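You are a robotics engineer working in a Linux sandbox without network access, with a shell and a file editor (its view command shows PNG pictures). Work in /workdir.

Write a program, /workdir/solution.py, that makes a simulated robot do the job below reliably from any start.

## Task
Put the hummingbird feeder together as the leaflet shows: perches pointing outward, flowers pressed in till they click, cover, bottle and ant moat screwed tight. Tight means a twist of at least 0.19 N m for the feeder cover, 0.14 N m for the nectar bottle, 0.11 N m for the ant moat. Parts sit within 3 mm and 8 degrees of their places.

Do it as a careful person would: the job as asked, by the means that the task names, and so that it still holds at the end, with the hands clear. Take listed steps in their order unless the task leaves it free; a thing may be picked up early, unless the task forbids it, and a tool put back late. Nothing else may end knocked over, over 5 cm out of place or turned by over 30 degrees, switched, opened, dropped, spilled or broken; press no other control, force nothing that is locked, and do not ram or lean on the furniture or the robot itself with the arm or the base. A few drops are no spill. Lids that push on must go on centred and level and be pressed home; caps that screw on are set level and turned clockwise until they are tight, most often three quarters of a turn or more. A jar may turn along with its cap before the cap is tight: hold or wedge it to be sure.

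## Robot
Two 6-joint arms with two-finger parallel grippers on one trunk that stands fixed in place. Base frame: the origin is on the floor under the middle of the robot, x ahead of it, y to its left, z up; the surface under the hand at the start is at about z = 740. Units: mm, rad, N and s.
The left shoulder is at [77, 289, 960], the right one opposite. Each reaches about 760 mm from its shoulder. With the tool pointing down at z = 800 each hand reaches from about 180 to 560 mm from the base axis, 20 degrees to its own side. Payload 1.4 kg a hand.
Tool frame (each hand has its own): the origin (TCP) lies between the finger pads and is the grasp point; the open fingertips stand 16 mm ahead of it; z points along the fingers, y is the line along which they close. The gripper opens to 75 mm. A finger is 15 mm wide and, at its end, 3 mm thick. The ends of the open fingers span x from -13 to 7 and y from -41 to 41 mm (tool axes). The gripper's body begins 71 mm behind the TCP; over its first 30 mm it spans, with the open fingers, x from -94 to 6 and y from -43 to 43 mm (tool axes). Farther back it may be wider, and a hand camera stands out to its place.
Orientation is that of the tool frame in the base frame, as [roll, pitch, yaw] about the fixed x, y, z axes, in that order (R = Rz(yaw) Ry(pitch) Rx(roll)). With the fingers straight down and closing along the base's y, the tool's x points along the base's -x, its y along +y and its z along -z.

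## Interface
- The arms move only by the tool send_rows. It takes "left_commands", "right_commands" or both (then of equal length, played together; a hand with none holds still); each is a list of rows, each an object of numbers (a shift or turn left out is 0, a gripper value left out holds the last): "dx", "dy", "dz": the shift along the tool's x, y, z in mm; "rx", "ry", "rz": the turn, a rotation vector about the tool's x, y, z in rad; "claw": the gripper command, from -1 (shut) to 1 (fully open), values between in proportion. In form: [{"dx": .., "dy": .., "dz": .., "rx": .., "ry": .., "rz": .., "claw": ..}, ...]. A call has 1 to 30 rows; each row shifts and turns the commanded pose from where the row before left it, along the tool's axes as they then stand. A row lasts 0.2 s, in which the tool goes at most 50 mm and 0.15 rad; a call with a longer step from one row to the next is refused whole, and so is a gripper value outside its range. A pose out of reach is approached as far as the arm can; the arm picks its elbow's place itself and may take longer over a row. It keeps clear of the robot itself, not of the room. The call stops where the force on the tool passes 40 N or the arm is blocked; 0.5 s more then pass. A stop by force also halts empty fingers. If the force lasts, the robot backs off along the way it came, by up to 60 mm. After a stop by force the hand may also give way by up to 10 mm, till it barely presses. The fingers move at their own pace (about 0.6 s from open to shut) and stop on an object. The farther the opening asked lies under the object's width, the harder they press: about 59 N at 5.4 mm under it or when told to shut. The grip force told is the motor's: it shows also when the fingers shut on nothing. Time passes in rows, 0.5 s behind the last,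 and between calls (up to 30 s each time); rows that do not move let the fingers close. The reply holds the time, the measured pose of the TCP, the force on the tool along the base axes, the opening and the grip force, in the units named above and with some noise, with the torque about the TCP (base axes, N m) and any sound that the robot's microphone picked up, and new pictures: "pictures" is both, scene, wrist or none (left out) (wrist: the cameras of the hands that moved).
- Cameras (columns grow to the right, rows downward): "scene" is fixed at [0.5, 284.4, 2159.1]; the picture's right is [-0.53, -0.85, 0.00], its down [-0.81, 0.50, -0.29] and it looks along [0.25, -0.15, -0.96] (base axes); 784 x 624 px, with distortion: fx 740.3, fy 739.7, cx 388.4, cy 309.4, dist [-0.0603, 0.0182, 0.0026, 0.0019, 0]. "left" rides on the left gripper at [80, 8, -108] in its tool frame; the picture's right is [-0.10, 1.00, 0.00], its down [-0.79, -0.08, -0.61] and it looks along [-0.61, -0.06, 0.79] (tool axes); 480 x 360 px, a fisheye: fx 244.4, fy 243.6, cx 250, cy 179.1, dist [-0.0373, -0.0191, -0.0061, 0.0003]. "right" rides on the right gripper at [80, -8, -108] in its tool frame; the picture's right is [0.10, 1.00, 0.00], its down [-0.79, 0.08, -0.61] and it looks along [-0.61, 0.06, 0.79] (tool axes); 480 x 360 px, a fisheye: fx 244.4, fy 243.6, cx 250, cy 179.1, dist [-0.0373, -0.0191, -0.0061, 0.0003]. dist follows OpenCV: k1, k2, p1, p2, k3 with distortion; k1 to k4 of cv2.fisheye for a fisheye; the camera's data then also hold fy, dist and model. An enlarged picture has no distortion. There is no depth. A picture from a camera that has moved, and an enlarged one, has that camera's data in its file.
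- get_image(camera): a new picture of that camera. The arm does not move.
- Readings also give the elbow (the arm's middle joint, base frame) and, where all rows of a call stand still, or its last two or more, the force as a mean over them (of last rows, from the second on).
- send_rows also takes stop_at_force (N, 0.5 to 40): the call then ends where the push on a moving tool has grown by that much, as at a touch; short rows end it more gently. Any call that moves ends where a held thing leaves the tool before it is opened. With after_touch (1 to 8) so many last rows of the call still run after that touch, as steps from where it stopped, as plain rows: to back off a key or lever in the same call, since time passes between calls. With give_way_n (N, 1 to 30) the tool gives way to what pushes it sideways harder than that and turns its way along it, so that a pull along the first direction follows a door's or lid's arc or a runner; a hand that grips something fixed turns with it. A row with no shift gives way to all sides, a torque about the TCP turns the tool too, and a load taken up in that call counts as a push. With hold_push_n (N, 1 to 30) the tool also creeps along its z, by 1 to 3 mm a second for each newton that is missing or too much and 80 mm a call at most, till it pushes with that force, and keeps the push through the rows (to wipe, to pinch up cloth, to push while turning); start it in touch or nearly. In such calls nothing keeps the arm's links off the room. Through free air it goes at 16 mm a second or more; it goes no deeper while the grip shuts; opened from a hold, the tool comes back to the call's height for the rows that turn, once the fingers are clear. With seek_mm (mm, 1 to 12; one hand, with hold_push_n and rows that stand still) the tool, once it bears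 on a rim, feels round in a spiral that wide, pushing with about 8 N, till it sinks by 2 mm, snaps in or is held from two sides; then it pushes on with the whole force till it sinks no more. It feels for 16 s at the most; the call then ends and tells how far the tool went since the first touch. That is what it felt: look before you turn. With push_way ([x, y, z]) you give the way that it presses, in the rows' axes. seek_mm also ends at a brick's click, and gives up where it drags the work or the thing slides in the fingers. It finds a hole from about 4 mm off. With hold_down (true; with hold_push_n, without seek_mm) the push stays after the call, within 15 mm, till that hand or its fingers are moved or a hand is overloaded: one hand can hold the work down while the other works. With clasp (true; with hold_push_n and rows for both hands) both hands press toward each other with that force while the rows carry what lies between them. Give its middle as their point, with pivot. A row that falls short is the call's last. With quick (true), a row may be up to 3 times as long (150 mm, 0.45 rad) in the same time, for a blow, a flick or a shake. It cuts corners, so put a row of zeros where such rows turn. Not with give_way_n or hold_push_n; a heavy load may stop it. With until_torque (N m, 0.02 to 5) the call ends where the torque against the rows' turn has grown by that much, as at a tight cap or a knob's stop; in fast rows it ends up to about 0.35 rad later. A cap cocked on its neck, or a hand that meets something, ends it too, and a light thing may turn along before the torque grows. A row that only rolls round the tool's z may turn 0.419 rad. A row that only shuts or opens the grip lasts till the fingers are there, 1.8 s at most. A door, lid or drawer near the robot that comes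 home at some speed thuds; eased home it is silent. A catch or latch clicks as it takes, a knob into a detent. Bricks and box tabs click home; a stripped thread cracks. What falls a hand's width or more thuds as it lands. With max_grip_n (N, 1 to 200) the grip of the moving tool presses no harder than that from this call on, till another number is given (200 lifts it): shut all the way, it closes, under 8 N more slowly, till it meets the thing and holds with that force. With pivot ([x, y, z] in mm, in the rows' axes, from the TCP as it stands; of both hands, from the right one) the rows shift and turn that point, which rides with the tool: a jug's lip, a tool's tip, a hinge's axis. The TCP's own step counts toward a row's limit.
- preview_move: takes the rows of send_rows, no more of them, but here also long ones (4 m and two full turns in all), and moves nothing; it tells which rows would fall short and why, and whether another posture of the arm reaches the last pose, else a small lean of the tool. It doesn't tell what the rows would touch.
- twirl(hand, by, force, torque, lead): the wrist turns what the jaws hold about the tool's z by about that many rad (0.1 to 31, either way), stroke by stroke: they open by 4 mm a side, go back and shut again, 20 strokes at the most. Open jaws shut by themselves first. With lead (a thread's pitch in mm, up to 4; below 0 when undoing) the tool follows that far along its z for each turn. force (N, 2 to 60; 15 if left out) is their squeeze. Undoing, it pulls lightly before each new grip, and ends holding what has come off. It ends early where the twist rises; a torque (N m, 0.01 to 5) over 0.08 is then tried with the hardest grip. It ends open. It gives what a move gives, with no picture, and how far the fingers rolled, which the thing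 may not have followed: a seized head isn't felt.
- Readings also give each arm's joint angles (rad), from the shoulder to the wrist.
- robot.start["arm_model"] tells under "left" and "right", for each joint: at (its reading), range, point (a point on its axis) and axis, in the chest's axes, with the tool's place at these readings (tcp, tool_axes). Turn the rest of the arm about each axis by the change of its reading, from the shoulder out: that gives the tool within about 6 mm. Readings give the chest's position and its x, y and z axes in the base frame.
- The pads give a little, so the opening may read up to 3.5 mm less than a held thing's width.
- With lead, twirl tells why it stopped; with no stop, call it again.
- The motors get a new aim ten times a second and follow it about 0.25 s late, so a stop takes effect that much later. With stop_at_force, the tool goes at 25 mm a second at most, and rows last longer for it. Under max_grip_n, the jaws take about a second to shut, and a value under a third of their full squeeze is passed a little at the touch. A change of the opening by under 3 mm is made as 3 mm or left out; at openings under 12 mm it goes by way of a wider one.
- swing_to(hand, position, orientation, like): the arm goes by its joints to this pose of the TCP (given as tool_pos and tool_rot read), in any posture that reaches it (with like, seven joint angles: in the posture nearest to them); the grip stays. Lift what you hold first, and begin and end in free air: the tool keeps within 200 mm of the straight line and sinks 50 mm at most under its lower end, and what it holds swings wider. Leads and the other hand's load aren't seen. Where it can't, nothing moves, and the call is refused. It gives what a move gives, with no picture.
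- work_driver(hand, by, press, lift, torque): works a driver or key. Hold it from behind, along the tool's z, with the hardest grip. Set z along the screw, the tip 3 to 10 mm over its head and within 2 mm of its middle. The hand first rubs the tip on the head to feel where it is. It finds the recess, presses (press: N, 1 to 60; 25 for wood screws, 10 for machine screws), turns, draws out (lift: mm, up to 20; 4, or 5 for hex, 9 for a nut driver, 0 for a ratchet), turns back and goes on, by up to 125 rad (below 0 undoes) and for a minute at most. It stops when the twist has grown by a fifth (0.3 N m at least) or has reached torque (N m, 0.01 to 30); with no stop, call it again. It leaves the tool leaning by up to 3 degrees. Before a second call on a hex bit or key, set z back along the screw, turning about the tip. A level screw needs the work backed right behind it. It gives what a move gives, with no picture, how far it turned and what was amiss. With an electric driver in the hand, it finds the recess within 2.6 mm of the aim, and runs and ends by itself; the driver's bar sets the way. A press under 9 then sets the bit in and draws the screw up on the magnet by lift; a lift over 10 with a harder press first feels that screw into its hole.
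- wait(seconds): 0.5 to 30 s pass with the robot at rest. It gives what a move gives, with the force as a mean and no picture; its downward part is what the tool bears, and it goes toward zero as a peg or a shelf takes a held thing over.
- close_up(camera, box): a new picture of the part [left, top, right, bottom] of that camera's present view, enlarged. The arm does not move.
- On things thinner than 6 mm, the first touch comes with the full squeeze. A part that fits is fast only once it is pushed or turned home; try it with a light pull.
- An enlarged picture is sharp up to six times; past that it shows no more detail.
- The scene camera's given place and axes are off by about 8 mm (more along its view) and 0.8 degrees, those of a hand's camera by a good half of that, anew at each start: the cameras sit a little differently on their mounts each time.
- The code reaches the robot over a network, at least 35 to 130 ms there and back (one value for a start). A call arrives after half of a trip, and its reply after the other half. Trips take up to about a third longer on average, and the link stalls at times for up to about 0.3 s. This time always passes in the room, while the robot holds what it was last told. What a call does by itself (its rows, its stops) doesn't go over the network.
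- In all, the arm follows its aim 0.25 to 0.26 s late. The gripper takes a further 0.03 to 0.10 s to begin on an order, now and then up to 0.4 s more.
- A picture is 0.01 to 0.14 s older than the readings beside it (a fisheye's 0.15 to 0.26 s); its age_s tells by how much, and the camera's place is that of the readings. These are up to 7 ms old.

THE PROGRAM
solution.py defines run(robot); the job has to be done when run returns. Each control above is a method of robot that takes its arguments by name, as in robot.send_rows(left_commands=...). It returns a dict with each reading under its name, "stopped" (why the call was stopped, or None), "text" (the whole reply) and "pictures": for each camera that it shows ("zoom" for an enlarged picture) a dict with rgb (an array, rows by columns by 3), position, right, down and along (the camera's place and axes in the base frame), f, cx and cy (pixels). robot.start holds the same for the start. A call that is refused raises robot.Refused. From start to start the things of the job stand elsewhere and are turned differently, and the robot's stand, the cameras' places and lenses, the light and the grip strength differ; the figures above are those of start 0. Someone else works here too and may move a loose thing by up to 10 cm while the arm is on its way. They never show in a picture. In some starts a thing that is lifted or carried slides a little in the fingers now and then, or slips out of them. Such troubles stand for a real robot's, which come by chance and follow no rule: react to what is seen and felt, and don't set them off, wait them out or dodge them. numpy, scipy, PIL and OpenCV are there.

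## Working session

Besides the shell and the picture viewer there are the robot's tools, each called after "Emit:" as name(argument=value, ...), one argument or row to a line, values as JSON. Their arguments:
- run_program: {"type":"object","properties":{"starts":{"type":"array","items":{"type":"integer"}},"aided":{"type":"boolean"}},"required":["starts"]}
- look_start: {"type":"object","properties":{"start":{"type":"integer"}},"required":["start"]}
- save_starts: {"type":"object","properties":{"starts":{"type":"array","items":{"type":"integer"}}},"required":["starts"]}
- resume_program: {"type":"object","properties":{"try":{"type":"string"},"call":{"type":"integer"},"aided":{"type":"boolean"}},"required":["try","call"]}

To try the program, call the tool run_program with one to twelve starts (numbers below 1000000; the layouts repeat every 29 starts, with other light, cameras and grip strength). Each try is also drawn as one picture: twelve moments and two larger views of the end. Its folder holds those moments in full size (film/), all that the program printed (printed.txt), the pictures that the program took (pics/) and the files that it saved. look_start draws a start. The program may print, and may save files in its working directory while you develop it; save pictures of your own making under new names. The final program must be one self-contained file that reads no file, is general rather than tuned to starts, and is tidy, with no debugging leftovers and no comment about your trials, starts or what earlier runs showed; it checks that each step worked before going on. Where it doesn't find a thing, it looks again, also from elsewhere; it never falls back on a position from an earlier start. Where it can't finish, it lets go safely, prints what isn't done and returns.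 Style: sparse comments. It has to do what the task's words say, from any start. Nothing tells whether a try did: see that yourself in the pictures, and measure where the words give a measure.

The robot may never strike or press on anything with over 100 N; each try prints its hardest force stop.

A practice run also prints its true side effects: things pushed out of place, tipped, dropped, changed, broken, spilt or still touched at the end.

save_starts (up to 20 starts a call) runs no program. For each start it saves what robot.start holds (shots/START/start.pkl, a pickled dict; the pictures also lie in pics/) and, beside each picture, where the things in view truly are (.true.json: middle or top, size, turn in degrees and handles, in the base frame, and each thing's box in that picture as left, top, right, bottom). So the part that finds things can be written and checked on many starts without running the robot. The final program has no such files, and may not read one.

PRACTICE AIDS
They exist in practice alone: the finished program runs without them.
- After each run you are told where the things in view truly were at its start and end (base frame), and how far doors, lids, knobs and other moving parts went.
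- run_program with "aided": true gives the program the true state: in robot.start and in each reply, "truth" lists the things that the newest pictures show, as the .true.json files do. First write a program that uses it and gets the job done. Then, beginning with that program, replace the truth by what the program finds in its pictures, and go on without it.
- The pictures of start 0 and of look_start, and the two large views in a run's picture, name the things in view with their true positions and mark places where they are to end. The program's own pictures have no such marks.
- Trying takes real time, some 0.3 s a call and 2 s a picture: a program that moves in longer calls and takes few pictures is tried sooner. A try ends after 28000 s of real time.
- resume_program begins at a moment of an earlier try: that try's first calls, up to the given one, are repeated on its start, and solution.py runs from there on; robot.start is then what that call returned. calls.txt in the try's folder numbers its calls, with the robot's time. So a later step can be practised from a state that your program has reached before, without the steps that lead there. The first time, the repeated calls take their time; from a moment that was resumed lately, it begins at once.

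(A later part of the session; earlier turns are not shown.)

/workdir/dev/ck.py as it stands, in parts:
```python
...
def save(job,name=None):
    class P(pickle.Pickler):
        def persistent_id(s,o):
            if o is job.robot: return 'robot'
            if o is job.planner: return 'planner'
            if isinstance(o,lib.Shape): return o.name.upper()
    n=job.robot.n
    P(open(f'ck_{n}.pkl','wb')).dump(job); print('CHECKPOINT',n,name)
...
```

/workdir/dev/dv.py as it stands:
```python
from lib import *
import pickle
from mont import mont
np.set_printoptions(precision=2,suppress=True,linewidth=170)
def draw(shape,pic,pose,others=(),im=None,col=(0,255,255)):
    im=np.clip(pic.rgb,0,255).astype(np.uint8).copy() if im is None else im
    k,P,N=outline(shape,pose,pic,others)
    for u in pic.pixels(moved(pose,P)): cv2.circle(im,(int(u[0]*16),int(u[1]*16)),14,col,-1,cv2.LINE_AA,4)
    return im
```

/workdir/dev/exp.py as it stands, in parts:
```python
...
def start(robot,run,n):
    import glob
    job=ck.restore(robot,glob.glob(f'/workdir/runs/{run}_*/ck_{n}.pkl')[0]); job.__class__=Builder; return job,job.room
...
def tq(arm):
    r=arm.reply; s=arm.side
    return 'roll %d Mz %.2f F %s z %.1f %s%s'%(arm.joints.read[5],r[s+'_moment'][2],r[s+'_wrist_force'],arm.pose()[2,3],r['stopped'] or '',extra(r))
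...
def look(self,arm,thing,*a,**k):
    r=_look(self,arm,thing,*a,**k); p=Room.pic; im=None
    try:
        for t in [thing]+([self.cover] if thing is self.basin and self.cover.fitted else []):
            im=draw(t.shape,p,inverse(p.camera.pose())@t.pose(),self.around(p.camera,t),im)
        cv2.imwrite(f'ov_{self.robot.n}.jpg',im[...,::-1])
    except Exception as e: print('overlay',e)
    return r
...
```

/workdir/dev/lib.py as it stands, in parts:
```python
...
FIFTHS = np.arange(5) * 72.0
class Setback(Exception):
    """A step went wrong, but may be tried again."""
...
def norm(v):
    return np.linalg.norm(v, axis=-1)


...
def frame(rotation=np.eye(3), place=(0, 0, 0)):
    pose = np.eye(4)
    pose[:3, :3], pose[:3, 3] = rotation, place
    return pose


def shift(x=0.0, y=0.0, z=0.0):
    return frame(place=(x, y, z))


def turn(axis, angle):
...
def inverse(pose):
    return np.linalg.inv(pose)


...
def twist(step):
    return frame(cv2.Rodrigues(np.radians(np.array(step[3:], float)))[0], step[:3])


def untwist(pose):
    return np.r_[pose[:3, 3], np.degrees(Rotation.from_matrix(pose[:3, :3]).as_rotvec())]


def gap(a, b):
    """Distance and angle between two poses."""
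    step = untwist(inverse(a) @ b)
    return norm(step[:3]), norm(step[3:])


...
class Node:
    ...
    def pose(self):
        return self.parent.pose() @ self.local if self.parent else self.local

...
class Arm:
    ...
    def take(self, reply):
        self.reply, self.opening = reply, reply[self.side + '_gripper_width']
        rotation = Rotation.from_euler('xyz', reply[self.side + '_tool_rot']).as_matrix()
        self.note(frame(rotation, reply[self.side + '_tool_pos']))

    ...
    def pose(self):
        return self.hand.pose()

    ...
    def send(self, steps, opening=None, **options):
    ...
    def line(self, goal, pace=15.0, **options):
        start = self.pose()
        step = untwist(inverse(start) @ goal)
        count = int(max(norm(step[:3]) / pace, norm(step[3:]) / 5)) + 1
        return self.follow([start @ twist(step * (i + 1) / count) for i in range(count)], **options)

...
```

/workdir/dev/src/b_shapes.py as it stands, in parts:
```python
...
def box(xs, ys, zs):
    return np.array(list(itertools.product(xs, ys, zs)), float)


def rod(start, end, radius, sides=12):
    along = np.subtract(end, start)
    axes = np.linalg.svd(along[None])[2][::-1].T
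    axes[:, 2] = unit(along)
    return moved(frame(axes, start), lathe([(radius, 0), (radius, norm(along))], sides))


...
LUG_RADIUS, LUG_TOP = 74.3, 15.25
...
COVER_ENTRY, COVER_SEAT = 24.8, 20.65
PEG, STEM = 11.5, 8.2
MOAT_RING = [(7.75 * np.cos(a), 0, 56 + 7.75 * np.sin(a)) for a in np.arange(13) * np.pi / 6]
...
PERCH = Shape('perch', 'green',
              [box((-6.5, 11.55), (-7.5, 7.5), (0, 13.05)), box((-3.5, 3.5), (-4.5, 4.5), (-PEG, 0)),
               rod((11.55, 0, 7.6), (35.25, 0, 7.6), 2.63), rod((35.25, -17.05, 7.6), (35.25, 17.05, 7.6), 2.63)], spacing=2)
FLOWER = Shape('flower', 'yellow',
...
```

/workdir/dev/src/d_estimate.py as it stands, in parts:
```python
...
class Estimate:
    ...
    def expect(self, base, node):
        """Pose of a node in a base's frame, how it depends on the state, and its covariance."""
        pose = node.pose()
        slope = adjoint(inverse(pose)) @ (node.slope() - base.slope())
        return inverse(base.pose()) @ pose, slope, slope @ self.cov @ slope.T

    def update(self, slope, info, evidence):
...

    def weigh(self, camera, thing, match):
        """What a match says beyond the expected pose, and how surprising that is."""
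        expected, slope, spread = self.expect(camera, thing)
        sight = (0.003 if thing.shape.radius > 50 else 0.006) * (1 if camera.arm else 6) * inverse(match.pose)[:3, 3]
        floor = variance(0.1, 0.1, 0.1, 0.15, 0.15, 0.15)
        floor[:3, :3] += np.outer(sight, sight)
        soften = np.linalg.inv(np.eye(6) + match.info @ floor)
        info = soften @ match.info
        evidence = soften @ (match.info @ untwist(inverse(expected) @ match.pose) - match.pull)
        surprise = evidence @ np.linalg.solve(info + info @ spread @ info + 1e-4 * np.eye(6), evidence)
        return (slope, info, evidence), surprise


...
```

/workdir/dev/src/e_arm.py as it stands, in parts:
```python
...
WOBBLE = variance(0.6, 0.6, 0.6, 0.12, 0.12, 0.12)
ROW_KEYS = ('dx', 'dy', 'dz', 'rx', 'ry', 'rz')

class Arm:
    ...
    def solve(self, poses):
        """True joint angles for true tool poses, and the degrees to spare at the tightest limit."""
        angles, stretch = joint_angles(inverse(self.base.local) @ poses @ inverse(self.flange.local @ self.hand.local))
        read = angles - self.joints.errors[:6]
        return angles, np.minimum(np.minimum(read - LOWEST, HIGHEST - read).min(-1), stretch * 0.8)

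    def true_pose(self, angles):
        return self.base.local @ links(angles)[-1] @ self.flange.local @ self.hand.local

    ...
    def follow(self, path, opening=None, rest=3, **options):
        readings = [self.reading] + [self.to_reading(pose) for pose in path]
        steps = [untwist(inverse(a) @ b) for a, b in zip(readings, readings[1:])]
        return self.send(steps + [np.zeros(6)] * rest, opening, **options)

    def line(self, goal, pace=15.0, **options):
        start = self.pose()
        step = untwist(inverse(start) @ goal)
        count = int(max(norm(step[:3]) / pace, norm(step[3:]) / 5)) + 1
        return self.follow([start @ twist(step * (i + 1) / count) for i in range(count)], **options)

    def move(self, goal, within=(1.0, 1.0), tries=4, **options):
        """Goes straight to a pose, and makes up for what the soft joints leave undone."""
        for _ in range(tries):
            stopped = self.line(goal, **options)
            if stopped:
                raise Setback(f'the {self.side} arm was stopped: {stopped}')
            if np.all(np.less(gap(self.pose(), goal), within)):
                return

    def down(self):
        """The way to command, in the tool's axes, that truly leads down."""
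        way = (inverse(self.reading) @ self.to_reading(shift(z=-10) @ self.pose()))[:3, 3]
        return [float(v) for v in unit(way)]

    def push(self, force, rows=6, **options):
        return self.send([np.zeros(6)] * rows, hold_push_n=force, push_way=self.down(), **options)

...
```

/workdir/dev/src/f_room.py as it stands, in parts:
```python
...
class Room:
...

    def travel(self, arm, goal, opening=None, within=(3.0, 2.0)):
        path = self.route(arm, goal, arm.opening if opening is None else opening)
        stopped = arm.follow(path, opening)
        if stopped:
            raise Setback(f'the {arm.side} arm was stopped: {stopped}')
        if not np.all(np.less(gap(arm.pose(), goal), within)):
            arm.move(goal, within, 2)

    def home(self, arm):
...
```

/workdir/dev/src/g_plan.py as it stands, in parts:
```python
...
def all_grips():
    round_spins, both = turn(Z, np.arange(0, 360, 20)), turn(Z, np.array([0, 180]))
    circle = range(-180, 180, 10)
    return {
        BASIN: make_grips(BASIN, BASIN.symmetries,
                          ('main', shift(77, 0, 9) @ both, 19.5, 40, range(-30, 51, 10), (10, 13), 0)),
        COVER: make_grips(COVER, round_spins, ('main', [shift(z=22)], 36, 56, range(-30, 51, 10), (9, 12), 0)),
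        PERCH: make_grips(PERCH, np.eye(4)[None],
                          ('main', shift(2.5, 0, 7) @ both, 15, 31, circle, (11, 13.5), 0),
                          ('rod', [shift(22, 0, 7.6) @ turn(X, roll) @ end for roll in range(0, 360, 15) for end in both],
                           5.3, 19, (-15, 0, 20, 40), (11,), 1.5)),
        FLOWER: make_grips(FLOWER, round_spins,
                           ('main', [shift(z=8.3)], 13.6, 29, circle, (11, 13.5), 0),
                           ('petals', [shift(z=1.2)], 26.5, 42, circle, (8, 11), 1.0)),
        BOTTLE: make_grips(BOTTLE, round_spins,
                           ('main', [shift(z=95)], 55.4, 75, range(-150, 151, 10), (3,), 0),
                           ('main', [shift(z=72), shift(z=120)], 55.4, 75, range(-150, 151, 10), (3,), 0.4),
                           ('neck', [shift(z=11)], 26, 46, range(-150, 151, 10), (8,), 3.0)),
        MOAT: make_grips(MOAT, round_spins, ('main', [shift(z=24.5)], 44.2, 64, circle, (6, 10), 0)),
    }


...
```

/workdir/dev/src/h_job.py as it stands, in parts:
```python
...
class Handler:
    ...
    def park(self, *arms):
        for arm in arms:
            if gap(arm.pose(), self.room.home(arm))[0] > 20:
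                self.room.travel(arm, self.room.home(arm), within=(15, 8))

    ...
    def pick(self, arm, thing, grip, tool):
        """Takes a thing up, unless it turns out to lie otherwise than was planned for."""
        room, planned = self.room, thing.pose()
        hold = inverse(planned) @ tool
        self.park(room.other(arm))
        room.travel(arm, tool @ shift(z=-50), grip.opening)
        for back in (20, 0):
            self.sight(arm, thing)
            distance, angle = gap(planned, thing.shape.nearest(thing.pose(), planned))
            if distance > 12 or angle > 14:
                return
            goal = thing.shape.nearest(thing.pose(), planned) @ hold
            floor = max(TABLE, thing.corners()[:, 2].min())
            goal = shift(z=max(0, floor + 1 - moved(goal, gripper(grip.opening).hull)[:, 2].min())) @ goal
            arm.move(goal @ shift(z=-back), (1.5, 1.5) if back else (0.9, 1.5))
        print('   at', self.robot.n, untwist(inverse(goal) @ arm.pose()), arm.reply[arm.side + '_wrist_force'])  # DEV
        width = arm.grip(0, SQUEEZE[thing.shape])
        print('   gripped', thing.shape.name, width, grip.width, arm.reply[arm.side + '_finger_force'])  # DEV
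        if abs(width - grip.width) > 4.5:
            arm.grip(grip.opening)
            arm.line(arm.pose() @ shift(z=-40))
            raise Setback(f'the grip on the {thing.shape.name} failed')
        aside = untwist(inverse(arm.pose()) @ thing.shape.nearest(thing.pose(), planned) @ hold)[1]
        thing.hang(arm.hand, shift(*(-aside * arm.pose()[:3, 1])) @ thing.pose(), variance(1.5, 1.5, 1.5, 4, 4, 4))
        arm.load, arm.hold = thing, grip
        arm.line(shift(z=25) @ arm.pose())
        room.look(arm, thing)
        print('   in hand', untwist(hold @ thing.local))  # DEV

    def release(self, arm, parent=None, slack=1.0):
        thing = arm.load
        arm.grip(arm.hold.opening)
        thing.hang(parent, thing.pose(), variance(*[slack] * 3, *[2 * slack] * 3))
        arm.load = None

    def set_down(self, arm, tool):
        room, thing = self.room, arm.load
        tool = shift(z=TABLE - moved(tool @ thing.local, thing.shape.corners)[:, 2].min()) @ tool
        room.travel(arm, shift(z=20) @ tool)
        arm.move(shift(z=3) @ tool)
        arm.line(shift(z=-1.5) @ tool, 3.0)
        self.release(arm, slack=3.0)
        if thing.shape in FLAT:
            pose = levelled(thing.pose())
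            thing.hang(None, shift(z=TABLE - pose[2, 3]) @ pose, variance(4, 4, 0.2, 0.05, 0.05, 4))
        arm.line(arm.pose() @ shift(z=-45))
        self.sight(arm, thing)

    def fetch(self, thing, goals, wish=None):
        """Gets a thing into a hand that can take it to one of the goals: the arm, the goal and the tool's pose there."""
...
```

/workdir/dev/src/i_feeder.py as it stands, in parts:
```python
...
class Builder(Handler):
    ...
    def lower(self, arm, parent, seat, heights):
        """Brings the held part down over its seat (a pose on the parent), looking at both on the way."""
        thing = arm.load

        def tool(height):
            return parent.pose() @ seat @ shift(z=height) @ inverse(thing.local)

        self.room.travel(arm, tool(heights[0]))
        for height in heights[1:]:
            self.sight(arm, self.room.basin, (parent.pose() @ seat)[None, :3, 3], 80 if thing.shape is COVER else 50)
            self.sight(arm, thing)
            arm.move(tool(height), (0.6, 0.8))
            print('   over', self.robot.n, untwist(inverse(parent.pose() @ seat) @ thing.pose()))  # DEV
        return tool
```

```bash
cd /workdir/dev; cat > cur.py <<'E'
from exp import *
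def main(robot):
    job,room=start(robot,'021',259)
    arm=room.arms[1]; arm.line(shift(z=40)@arm.pose())
    for step in ((0,0,10),(1,0,0),(1,0,0),(-1,0,0),(-1,0,0),(0,1,0),(0,1,0),(0,-1,0),(0,-1,0),(0,0,-10),(8,0,0),(-8,0,0),(0,8,0)):
        r0=arm.reading; arm.send([np.r_[step,0,0,0]]); out=[]
        for w in (0,.5,.5,1,3):
            if w: arm.take(robot.wait(seconds=w))
            out.append('%5.1f%5.1f%5.1f'%tuple(untwist(inverse(r0)@arm.reading)[:3]))
        print(step,' |'.join(out),arm.reply['right_mean force'])
E
```

```text
(no output)
```

Emit:
resume_program(
  try="021_start0",
  call=259,
)

```text
start 0: the program ran to its end; ended at 509 s after 66 calls; force stops 0; side effects: feeder perch1 is still touched; picture: runs/023_start0/film.png
truly, at the start (base frame, mm): feeder basin middle [478.0, -58.0, 754.0], turned 28.0 degrees; perch middle [257.0, 315.0, 746.0], turned 84.0 degrees; perch middle [253.0, 96.0, 746.0], turned -163.0 degrees; perch middle [328.0, 168.0, 754.0], turned -70.0 degrees; perch middle [314.0, -17.0, 746.0], turned 77.0 degrees; perch middle [562.0, 385.0, 746.0], turned 41.0 degrees; feeder cover middle [332.0, -322.0, 756.0], turned 85.0 degrees; feeding flower middle [482.0, 348.0, 750.0], turned -105.0 degrees; feeding flower middle [545.0, 152.0, 750.0], turned 124.0 degrees; feeding flower middle [277.0, 367.0, 750.0], turned 63.0 degrees; feeding flower middle [244.0, -76.0, 750.0], turned 86.0 degrees; feeding flower middle [531.0, 212.0, 750.0], turned 172.0 degrees; nectar bottle middle [539.0, -229.0, 827.0], turned -28.0 degrees; ant moat middle [548.0, -431.0, 762.0], turned -108.0 degrees; drying board middle [400.0, 240.0, 750.0], turned -90.0 degrees; bottle block middle [563.0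, -311.0, 755.0], turned -98.0 degrees
truly, at the end (base frame, mm): feeder basin middle [302.0, -164.0, 754.0], turned -40.0 degrees; perch middle [398.0, -130.0, 807.0], turned 13.0 degrees; perch middle [253.0, 96.0, 746.0], turned -163.0 degrees; perch middle [328.0, 168.0, 754.0], turned -70.0 degrees; perch middle [314.0, -17.0, 746.0], turned 77.0 degrees; perch middle [562.0, 385.0, 746.0], turned 41.0 degrees; feeder cover middle [305.0, -160.0, 776.0], turned 40.0 degrees; feeding flower middle [482.0, 348.0, 750.0], turned -105.0 degrees; feeding flower middle [545.0, 152.0, 750.0], turned 124.0 degrees; feeding flower middle [277.0, 367.0, 750.0], turned 63.0 degrees; feeding flower middle [247.0, 5.0, 750.0], turned 95.0 degrees; feeding flower middle [531.0, 212.0, 750.0], turned 172.0 degrees; nectar bottle middle [539.0, -229.0, 827.0], turned -28.0 degrees; ant moat middle [548.0, -431.0, 762.0], turned -108.0 degrees; bottle block middle [563.0, -311.0, 755.0], turned -98.0 degrees; drying board middle [400.0, 240.0, 750.0], turned -90.0 degrees
cpu 2 calls 325 None
```

```bash
cd /workdir/dev; cat $(ls -d ../runs/* | tail -1)/log.txt
```

```text
(0, 0, 10)   0.9 -0.6  5.5 |  0.1 -0.7  6.2 |  0.1 -0.7  6.3 |  0.3 -0.8  6.4 |  0.5 -0.8  6.6 [-0.47, -0.36, 1.6]
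(1, 0, 0)   1.0  0.1  0.2 |  1.1  0.1  0.4 |  1.1  0.1  0.4 |  1.2  0.1  0.4 |  1.4  0.1  0.5 [0.94, 0.16, 0.34]
(1, 0, 0)   0.2  0.5  0.3 |  0.3  0.5  0.3 |  0.4  0.4  0.3 |  0.4  0.4  0.4 |  0.5  0.4  0.4 [1.71, 0.52, 0.05]
(-1, 0, 0)  -0.0 -0.0  0.0 |  0.1  0.0 -0.0 |  0.1  0.0 -0.0 |  0.1  0.0 -0.0 |  0.1  0.0  0.1 [0.98, 0.32, -0.08]
(-1, 0, 0)  -1.0 -0.1 -0.4 | -1.0 -0.0 -0.4 | -1.1 -0.0 -0.4 | -1.3  0.0 -0.4 | -1.5  0.0 -0.4 [-2.72, -1.14, 0.76]
(0, 1, 0)  -0.2  1.2 -0.0 | -0.3  1.3 -0.1 | -0.4  1.3 -0.1 | -0.4  1.4 -0.1 | -0.6  1.4 -0.1 [-2.65, -1.34, 0.73]
(0, 1, 0)  -0.1  0.5  0.0 | -0.2  0.6 -0.1 | -0.3  0.6 -0.0 | -0.3  0.7 -0.0 | -0.5  0.7 -0.1 [-2.63, -1.61, 0.4]
(0, -1, 0)  -0.0 -0.5  0.2 | -0.0 -0.5  0.2 | -0.1 -0.5  0.2 | -0.1 -0.4  0.2 | -0.2 -0.5  0.3 [-2.36, -1.32, 1.15]
(0, -1, 0)  -0.3 -0.9 -0.2 | -0.3 -0.9 -0.2 | -0.3 -0.9 -0.2 | -0.2 -1.0 -0.1 | -0.1 -1.0 -0.1 [0.53, 0.31, 0.26]
(0, 0, -10)  -1.7  0.5 -7.1 | -0.4  0.2 -7.7 | -0.5  0.3 -7.8 | -0.6  0.2 -7.9 | -0.8  0.3 -8.2 [0.75, 0.4, -2.47]
(8, 0, 0)  10.8 -1.6 -0.6 | 10.5 -1.4 -0.8 | 10.5 -1.4 -0.8 | 10.6 -1.4 -0.9 | 10.6 -1.3 -0.9 [3.86, 1.13, -1.27]
(-8, 0, 0)  -9.3  0.9 -0.4 |-10.5  1.2 -0.7 |-10.6  1.2 -0.7 |-10.7  1.3 -0.7 |-10.8  1.2 -0.7 [-3.56, -1.23, 0.57]
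(0, 8, 0)  -0.5  7.3 -0.2 | -0.3  7.5 -0.3 | -0.4  7.6 -0.2 | -0.5  7.5 -0.2 | -0.6  7.6 -0.2 [-3.34, -1.99, 0.4]
```

```bash
cd /workdir/dev; python - <<'E'
p='src/e_arm.py'; s=open(p).read()
a=s.index("    def move(self"); b=s.index("    def down(self")
s=s[:a]+'''    def move(self, goal, **options):
        stopped = self.line(goal, **options)
        if stopped:
            raise Setback(f'the {self.side} arm was stopped: {stopped}')

    def approach(self, goal, start, within=0.8, tries=4):
        """Comes to a pose from start. Friction leaves the same error on the same run-up, so a second run makes up for it."""
        end = self.solve(goal)[0]
        lead = self.solve(start)[0] - end
        signs = np.array(list(itertools.product((-1, 1), repeat=6)))
        leads = np.where(abs(lead) < RUN_UP, np.where(abs(lead) < RUN_UP / 4, signs, np.sign(lead)) * RUN_UP, lead)
        lead = leads[norm(self.true_pose(end + leads)[:, :3, 3] - start[:3, 3]).argmin()]
        run = list(self.true_pose(end + np.outer([1, 1, 0.7, 0.4, 0.15, 0], lead)))
        for _ in range(tries):
            stopped = self.follow(self.straight(run[0]) + run[1:], rest=2)
            if stopped:
                raise Setback(f'the {self.side} arm was stopped: {stopped}')
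            distance, angle = gap(self.pose(), goal)
            print('      approach', self.robot.n, untwist(inverse(goal) @ self.pose()))  # DEV
            if distance < within and angle < 1.5 * within + 0.3:
                return

'''+s[b:]
a=s.index("    def line(self"); b=s.index("    def move(self")
s=s[:a]+'''    def straight(self, goal, pace=15.0):
        start = self.pose()
        step = untwist(inverse(start) @ goal)
        count = int(max(norm(step[:3]) / pace, norm(step[3:]) / 5)) + 1
        return [start @ twist(step * (i + 1) / count) for i in range(count)]

    def line(self, goal, pace=15.0, **options):
        return self.follow(self.straight(goal, pace), **options)

'''+s[b:]
s=s.replace("ROW_KEYS =","RUN_UP = np.array([0.6, 0.8, 0.9, 1.5, 1.0, 2.0])\nROW_KEYS =")
open(p,'w').write(s)
p='src/f_room.py'; s=open(p).read()
s=s.replace("def travel(self, arm, goal, opening=None, within=(3.0, 2.0)):","def travel(self, arm, goal, opening=None):")
s=s.replace('''        if not np.all(np.less(gap(arm.pose(), goal), within)):
            arm.move(goal, within, 2)
''','''        if gap(arm.pose(), goal)[0] > 8:
            arm.move(goal)
''')
open(p,'w').write(s)
p='src/h_job.py'; s=open(p).read()
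s=s.replace(", within=(15, 8))",")")
s=s.replace('''            arm.move(goal @ shift(z=-back), (1.5, 1.5) if back else (0.9, 1.5))
''','''            arm.approach(goal @ shift(z=-back), goal @ shift(z=-back - 12), tries=1 if back else 3)
''')
s=s.replace('''        arm.move(shift(z=3) @ tool)
''','''        arm.approach(shift(z=4) @ tool, shift(z=16) @ tool, 1.5, 2)
''')
open(p,'w').write(s)
p='src/i_feeder.py'; s=open(p).read()
s=s.replace("arm.move(tool(height), (0.6, 0.8))","arm.approach(tool(height), tool(height + 11), 0.35, 4 if height == heights[-1] else 1)")
open(p,'w').write(s)
p='src/b_shapes.py'; s=open(p).read()
s=s.replace('''[box((-6.5, 11.55), (-7.5, 7.5), (0, 13.05)), box((-3.5, 3.5), (-4.5, 4.5), (-PEG, 0)),
               rod((11.55, 0, 7.6), (35.25, 0, 7.6), 2.63), rod((35.25, -17.05, 7.6), (35.25, 17.05, 7.6), 2.63)]''','''[box((-6.63, 11.78), (-7.65, 7.65), (0, 13.3)), box((-3.57, 3.57), (-4.59, 4.59), (-PEG, 0)),
               rod((11.78, 0, 7.75), (35.95, 0, 7.75), 2.68), rod((35.95, -17.4, 7.75), (35.95, 17.4, 7.75), 2.68)]''').replace("PEG, STEM = 11.5, 8.2","PEG, STEM = 11.73, 8.2")
open(p,'w').write(s)
p='src/d_estimate.py'; s=open(p).read()
s=s.replace("(0.003 if thing.shape.radius > 50 else 0.006) * (1 if camera.arm else 6)","(0.003 if thing.shape.radius > 50 else 0.01) * (1 if camera.arm else 4)")
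s=s.replace('''    def weigh(self, camera''','''    def touch(self, base, thing, height):
        """Tells how high a thing stands in a base's frame."""
        pose, slope, _ = self.expect(base, thing)
        way = np.r_[pose[2, :3], 0, 0, 0]
        self.update(slope, np.outer(way, way) / 0.4 ** 2, way * (height - pose[2, 3]) / 0.4 ** 2)

    def weigh(self, camera''')
open(p,'w').write(s)
p='src/g_plan.py'; s=open(p).read()
s=s.replace("shift(2.5, 0, 7) @ both, 15, 31","shift(2.5, 0, 7) @ both, 15.3, 31").replace("shift(22, 0, 7.6)","shift(23, 0, 7.75)")
open(p,'w').write(s)
E
python build.py
cat > cur.py <<'E'
from exp import *
def main(robot):
    job,room=start(robot,'021',209)
    basin,cover=room.basin,room.cover
    seats=[turn(Z,a)@shift(LUG_RADIUS,0,LUG_TOP) for a in FIFTHS]
    for thing in [room.things[i] for i in (8,9,10,6,7)]:
        arm,i,tool=job.fetch(thing,[(basin.pose()@s,0) for s in seats]); seat=seats.pop(i)
        def rel(): return untwist(inverse(basin.pose()@seat)@thing.pose())
        def where(tag): print(tag,robot.n,rel(),tq(arm))
        heights=(PEG+25,PEG+10,PEG+3.5)
        for k in range(3):
            tool=job.lower(arm,basin,seat,heights); heights=(PEG+8,PEG+3)
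            arm.line(shift(z=PEG-6-rel()[2])@arm.pose(),2.0); where('== down')
            if rel()[2]<PEG-3.5: break
            room.estimate.touch(basin,thing,LUG_TOP+PEG-0.1*arm.reply[arm.side+'_wrist_force'][2]); where('touched')
        else: return
        arm.line(shift(z=-2-rel()[2])@arm.pose(),2.0); where('== home')
        arm.push(15); where('push 15'); arm.push(1); where('ease')
        job.release(arm,basin); thing.fitted=True
        arm.line(arm.pose()@shift(z=-40)); room.look(arm,thing); where('left'); ck.save(job,'in')
E
```

```text
(no output)
```

Emit:
resume_program(
  try="021_start0",
  call=209,
)

```text
start 0: the program ran to its end; ended at 346 s after 12 calls; force stops 0; side effects: none; picture: runs/024_start0/film.png
truly, at the start (base frame, mm): feeder basin middle [478.0, -58.0, 754.0], turned 28.0 degrees; perch middle [257.0, 315.0, 746.0], turned 84.0 degrees; perch middle [253.0, 96.0, 746.0], turned -163.0 degrees; perch middle [328.0, 168.0, 754.0], turned -70.0 degrees; perch middle [314.0, -17.0, 746.0], turned 77.0 degrees; perch middle [562.0, 385.0, 746.0], turned 41.0 degrees; feeder cover middle [332.0, -322.0, 756.0], turned 85.0 degrees; feeding flower middle [482.0, 348.0, 750.0], turned -105.0 degrees; feeding flower middle [545.0, 152.0, 750.0], turned 124.0 degrees; feeding flower middle [277.0, 367.0, 750.0], turned 63.0 degrees; feeding flower middle [244.0, -76.0, 750.0], turned 86.0 degrees; feeding flower middle [531.0, 212.0, 750.0], turned 172.0 degrees; nectar bottle middle [539.0, -229.0, 827.0], turned -28.0 degrees; ant moat middle [548.0, -431.0, 762.0], turned -108.0 degrees; drying board middle [400.0, 240.0, 750.0], turned -90.0 degrees; bottle block middle [563.0, -311.0, 755.0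], turned -98.0 degrees
truly, at the end (base frame, mm): feeder basin middle [302.0, -164.0, 754.0], turned -40.0 degrees; perch middle [257.0, 315.0, 746.0], turned 84.0 degrees; perch middle [253.0, 96.0, 746.0], turned -163.0 degrees; perch middle [328.0, 168.0, 754.0], turned -70.0 degrees; perch middle [562.0, 385.0, 746.0], turned 41.0 degrees; feeder cover middle [305.0, -160.0, 776.0], turned 40.0 degrees; feeding flower middle [482.0, 348.0, 750.0], turned -105.0 degrees; feeding flower middle [545.0, 152.0, 750.0], turned 124.0 degrees; feeding flower middle [277.0, 367.0, 750.0], turned 63.0 degrees; feeding flower middle [247.0, 5.0, 750.0], turned 95.0 degrees; feeding flower middle [531.0, 212.0, 750.0], turned 172.0 degrees; nectar bottle middle [539.0, -229.0, 827.0], turned -28.0 degrees; ant moat middle [548.0, -431.0, 762.0], turned -108.0 degrees; drying board middle [400.0, 240.0, 750.0], turned -90.0 degrees; bottle block middle [563.0, -311.0, 755.0], turned -98.0 degrees
cpu 2 calls 221 Traceback (most recent call last):
  File "/workdir/dev/exp.py", line 11, in run
    try: msg=cur.main(robot)
             ~~~~~~~~^^^^^^^
  File "/workdir/dev/cur.py", line 7, in main
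    arm,i,tool=job.fetch(thing,[(basin.pose()@s,0) for s in seats]); seat=seats.pop(i)
               ~~~~~~~~~^^^^^^^^^^^^^^^^^^^^^^^^^^^^^^^^^^^^^^^^^^^
  File "/workdir/dev/lib.py", line 1409, in fetch
    self.pick(arm, thing, grip, take)
    ~~~~~~~~~^^^^^^^^^^^^^^^^^^^^^^^^
  File "/workdir/dev/lib.py", line 1375, in pick
    raise Setback(f'the grip on the {thing.shape.name} failed')
lib.Setback: the grip on the perch failed
```

```bash
cd /workdir/dev; ./lg "" 200| grep -v "look.*True\|basin True\|basin False\|gripped\| at " | head -70
```

```text
 plan perch [('left', 'main', 3, 30, ([ 343., -221., 771.]), (0))]
 approach 214 [ -4.36 -1.9 -13.79 0.54 -0.25 -0.55]
 approach 216 [ -4.46 -2.08 -33.98 0.26 -0.71 -0.65]
 approach 217 [ -4.46 -2.08 -33.98 0.26 -0.71 -0.65]
 approach 218 [ -4.37 -2.05 -33.98 0.25 -0.71 -0.65]
Traceback (most recent call last):
 File "/workdir/dev/exp.py", line 11, in run
 try: msg=cur.main(robot)
 ~~~~~~~~^^^^^^^
 File "/workdir/dev/cur.py", line 7, in main
 arm,i,tool=job.fetch(thing,[(basin.pose()@s,0) for s in seats]); seat=seats.pop(i)
 ~~~~~~~~~^^^^^^^^^^^^^^^^^^^^^^^^^^^^^^^^^^^^^^^^^^^
 File "/workdir/dev/lib.py", line 1409, in fetch
 self.pick(arm, thing, grip, take)
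 ~~~~~~~~~^^^^^^^^^^^^^^^^^^^^^^^^
 File "/workdir/dev/lib.py", line 1375, in pick
 raise Setback(f'the grip on the {thing.shape.name} failed')
lib.Setback: the grip on the perch failed
```

```bash
cd /workdir/dev && wc -l src/*.py && cat src/e_arm.py && python calls.py 024 208 222
```

```text
  146 src/a_geometry.py
  141 src/b_shapes.py
  243 src/c_vision.py
  131 src/d_estimate.py
  117 src/e_arm.py
  331 src/f_room.py
  172 src/g_plan.py
  123 src/h_job.py
   54 src/i_feeder.py
 1458 total
# -------------------------------------------------------------------- arms

WOBBLE = variance(0.6, 0.6, 0.6, 0.12, 0.12, 0.12)
RUN_UP = np.array([0.6, 0.8, 0.9, 1.5, 1.0, 2.0])
ROW_KEYS = ('dx', 'dy', 'dz', 'rx', 'ry', 'rz')


class Arm:
    """One arm. Goals are true poses; the readings and commands are off from them."""

    def __init__(self, robot, side, estimate):
        self.robot, self.side, self.estimate = robot, side, estimate
        self.shoulder = shift(60, 300 * SIDE[side], 960)
        self.base = Node(estimate, None, self.shoulder, variance(5, 4, 5, 0.4, 0.7, 0.3))
        self.joints = Joints(estimate, self.base)
        self.flange = Node(estimate, self.joints, np.eye(4), variance(1.5, 1, 1.5, 0.3, 0.3, 0.3))
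        self.hand = Node(estimate, self.flange, np.eye(4), WOBBLE)
        data = robot.start['pictures'][side]
        self.camera = Camera(estimate, side, data, self.hand, MOUNT[side], np.zeros((6, 6)))
        self.camera.arm = self
        self.reading = self.load = self.hold = None
        self.take(robot.start)
        self.given_mount = inverse(self.reading) @ given_pose(data)

    def take(self, reply):
        self.reply, self.opening = reply, reply[self.side + '_gripper_width']
        rotation = Rotation.from_euler('xyz', reply[self.side + '_tool_rot']).as_matrix()
        self.note(frame(rotation, reply[self.side + '_tool_pos']))

    def note(self, reading):
        if self.reading is not None:
            distance, angle = gap(self.reading, reading)
            keep = np.exp(-distance / 400 - angle / 60)
            self.hand.local = twist(untwist(self.hand.local) * keep)
            self.estimate.loosen(self.hand, WOBBLE * (1 - keep ** 2), keep)
        self.reading = reading
        self.joints.note(joint_angles(inverse(self.shoulder) @ reading)[0])

    def pose(self):
        return self.hand.pose()

    def solve(self, poses):
        """True joint angles for true tool poses, and the degrees to spare at the tightest limit."""
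        angles, stretch = joint_angles(inverse(self.base.local) @ poses @ inverse(self.flange.local @ self.hand.local))
        read = angles - self.joints.errors[:6]
        return angles, np.minimum(np.minimum(read - LOWEST, HIGHEST - read).min(-1), stretch * 0.8)

    def true_pose(self, angles):
        return self.base.local @ links(angles)[-1] @ self.flange.local @ self.hand.local

    def to_reading(self, pose):
        angles = self.solve(pose)[0]
        return self.shoulder @ links(angles - self.joints.error(angles - self.joints.error(angles)))[-1]

    def send(self, steps, opening=None, **options):
        rows = [dict(zip(ROW_KEYS, map(float, [*step[:3], *np.radians(step[3:])]))) for step in steps]
        if opening is not None:
            rows[0]['claw'] = float(np.clip(opening / 37.5 - 1, -1, 1))
        for first in range(0, len(rows), 30):
            self.take(self.robot.send_rows(**{self.side + '_commands': rows[first:first + 30]}, **options))
            if self.reply['stopped']:
                return self.reply['stopped']

    def follow(self, path, opening=None, rest=3, **options):
        readings = [self.reading] + [self.to_reading(pose) for pose in path]
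        steps = [untwist(inverse(a) @ b) for a, b in zip(readings, readings[1:])]
        return self.send(steps + [np.zeros(6)] * rest, opening, **options)

    def straight(self, goal, pace=15.0):
        start = self.pose()
        step = untwist(inverse(start) @ goal)
        count = int(max(norm(step[:3]) / pace, norm(step[3:]) / 5)) + 1
        return [start @ twist(step * (i + 1) / count) for i in range(count)]

    def line(self, goal, pace=15.0, **options):
        return self.follow(self.straight(goal, pace), **options)

    def move(self, goal, **options):
        stopped = self.line(goal, **options)
        if stopped:
            raise Setback(f'the {self.side} arm was stopped: {stopped}')

    def approach(self, goal, start, within=0.8, tries=4):
        """Comes to a pose from start. Friction leaves the same error on the same run-up, so a second run makes up for it."""
        end = self.solve(goal)[0]
        lead = self.solve(start)[0] - end
        signs = np.array(list(itertools.product((-1, 1), repeat=6)))
        leads = np.where(abs(lead) < RUN_UP, np.where(abs(lead) < RUN_UP / 4, signs, np.sign(lead)) * RUN_UP, lead)
        lead = leads[norm(self.true_pose(end + leads)[:, :3, 3] - start[:3, 3]).argmin()]
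        run = list(self.true_pose(end + np.outer([1, 1, 0.7, 0.4, 0.15, 0], lead)))
        for _ in range(tries):
            stopped = self.follow(self.straight(run[0]) + run[1:], rest=2)
            if stopped:
                raise Setback(f'the {self.side} arm was stopped: {stopped}')
            distance, angle = gap(self.pose(), goal)
            print('      approach', self.robot.n, untwist(inverse(goal) @ self.pose()))  # DEV
            if distance < within and angle < 1.5 * within + 0.3:
                return

    def down(self):
        """The way to command, in the tool's axes, that truly leads down."""
        way = (inverse(self.reading) @ self.to_reading(shift(z=-10) @ self.pose()))[:3, 3]
        return [float(v) for v in unit(way)]

    def push(self, force, rows=6, **options):
        return self.send([np.zeros(6)] * rows, hold_push_n=force, push_way=self.down(), **options)

    def grip(self, opening, force=200):
        self.send([np.zeros(6)], opening, max_grip_n=force)
        return self.opening

    def body(self, angles=None):
        """Centres of 45 mm balls that fill the arm from the elbow to the wrist."""
        frames = self.joints.frames if angles is None else links(angles)
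        spine = np.array([frames[1][:3, 3], frames[2][:3, 3], moved(frames[2], (-60, 0, 60)),
                          frames[3][:3, 3], frames[4][:3, 3]])
        return moved(self.base.local, np.linspace(spine[:-1], spine[1:], 6)[1:].reshape(-1, 3))
210 send_ r 16 [  43.  -311.1 -153.1    3.8  -13.4   77.9]  > [ 267.4 -460.6  985.3] F [ 0.4 -1.  -1.8] M [-0.02  0.01  0.06] w 55.9 0.0  
211 send_ l 30 [-331.2 -169.1  171.5   19.2   -4.4  190.2]  > [274.6  92.1 835.3] F [-0.9 -0.5  2.6] M [0.09 0.02 0.02] w 30.7 0.0  
212 send_ l 4 [-15.5   5.8   5.7   0.4  -0.4   6.4]  > [262.3  79.1 830.4] F [-0.4  0.3  1.8] M [0.03 0.02 0.04] w 30.7 0.0  
213 close_up left
214 send_ l 9 [-0.3 -5.5 33.8 -1.2  0.6  0.7]  > [258.7  82.8 809.7] F [0.  1.7 1.5] M [ 0.04  0.08 -0.01] w 30.7 0.1  left hand out of reach, approached as far as the arm can: row 5 (row 5: the arm would meet the robot's body; short by 4.0 mm and 0.017 rad)
215 close_up left
216 send_ l 9 [ 1.3 -0.9 33.7 -0.2  0.6  0.7]  > [258.7  82.7 809.7] F [-1.1  2.2  1.6] M [ 0.04  0.09 -0.03] w 30.7 0.1  left hand out of reach, approached as far as the arm can: row 1 (row 1: the arm would meet the robot's body; short by 11.0 mm and 0.017 rad)
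217 send_ l 9 [ 3.6  0.5 33.9 -0.3  0.7  0.6]  > [258.7  82.7 809.7] F [-1.1  1.6  1.2] M [ 0.02  0.07 -0.02] w 30.7 0.2  left hand out of reach, approached as far as the arm can: row 1 (row 1: the arm would meet the robot's body; short by 11.0 mm and 0.017 rad)
218 send_ l 9 [ 3.6  0.5 33.9 -0.3  0.7  0.6]  > [258.8  82.7 809.7] F [-1.   2.3  1.8] M [0.03 0.06 0.  ] w 30.7 0.0  left hand out of reach, approached as far as the arm can: row 1 (row 1: the arm would meet the robot's body; short by 12.0 mm and 0.017 rad)
219 send_ l 1 [0. 0. 0. 0. 0. 0.] {'max_grip_n': 200} > [259.2  82.4 809.8] F [ 0.3 -0.3  1.6] M [-0.01  0.07 -0.01] w 0.0 45.7  
220 send_ l 1 [0. 0. 0. 0. 0. 0.] {'max_grip_n': 200} > [258.3  83.3 808.7] F [ 1.6 -1.1  0.3] M [0.03 0.08 0.  ] w 31.0 0.0  
221 send_ l 6 [  1.7   1.6 -39.9   0.    0.   -0. ]  > [261.7  83.4 846.8] F [-0.4 -1.3 -2.6] M [-0.08  0.04  0.03] w 31.0 0.1  
```

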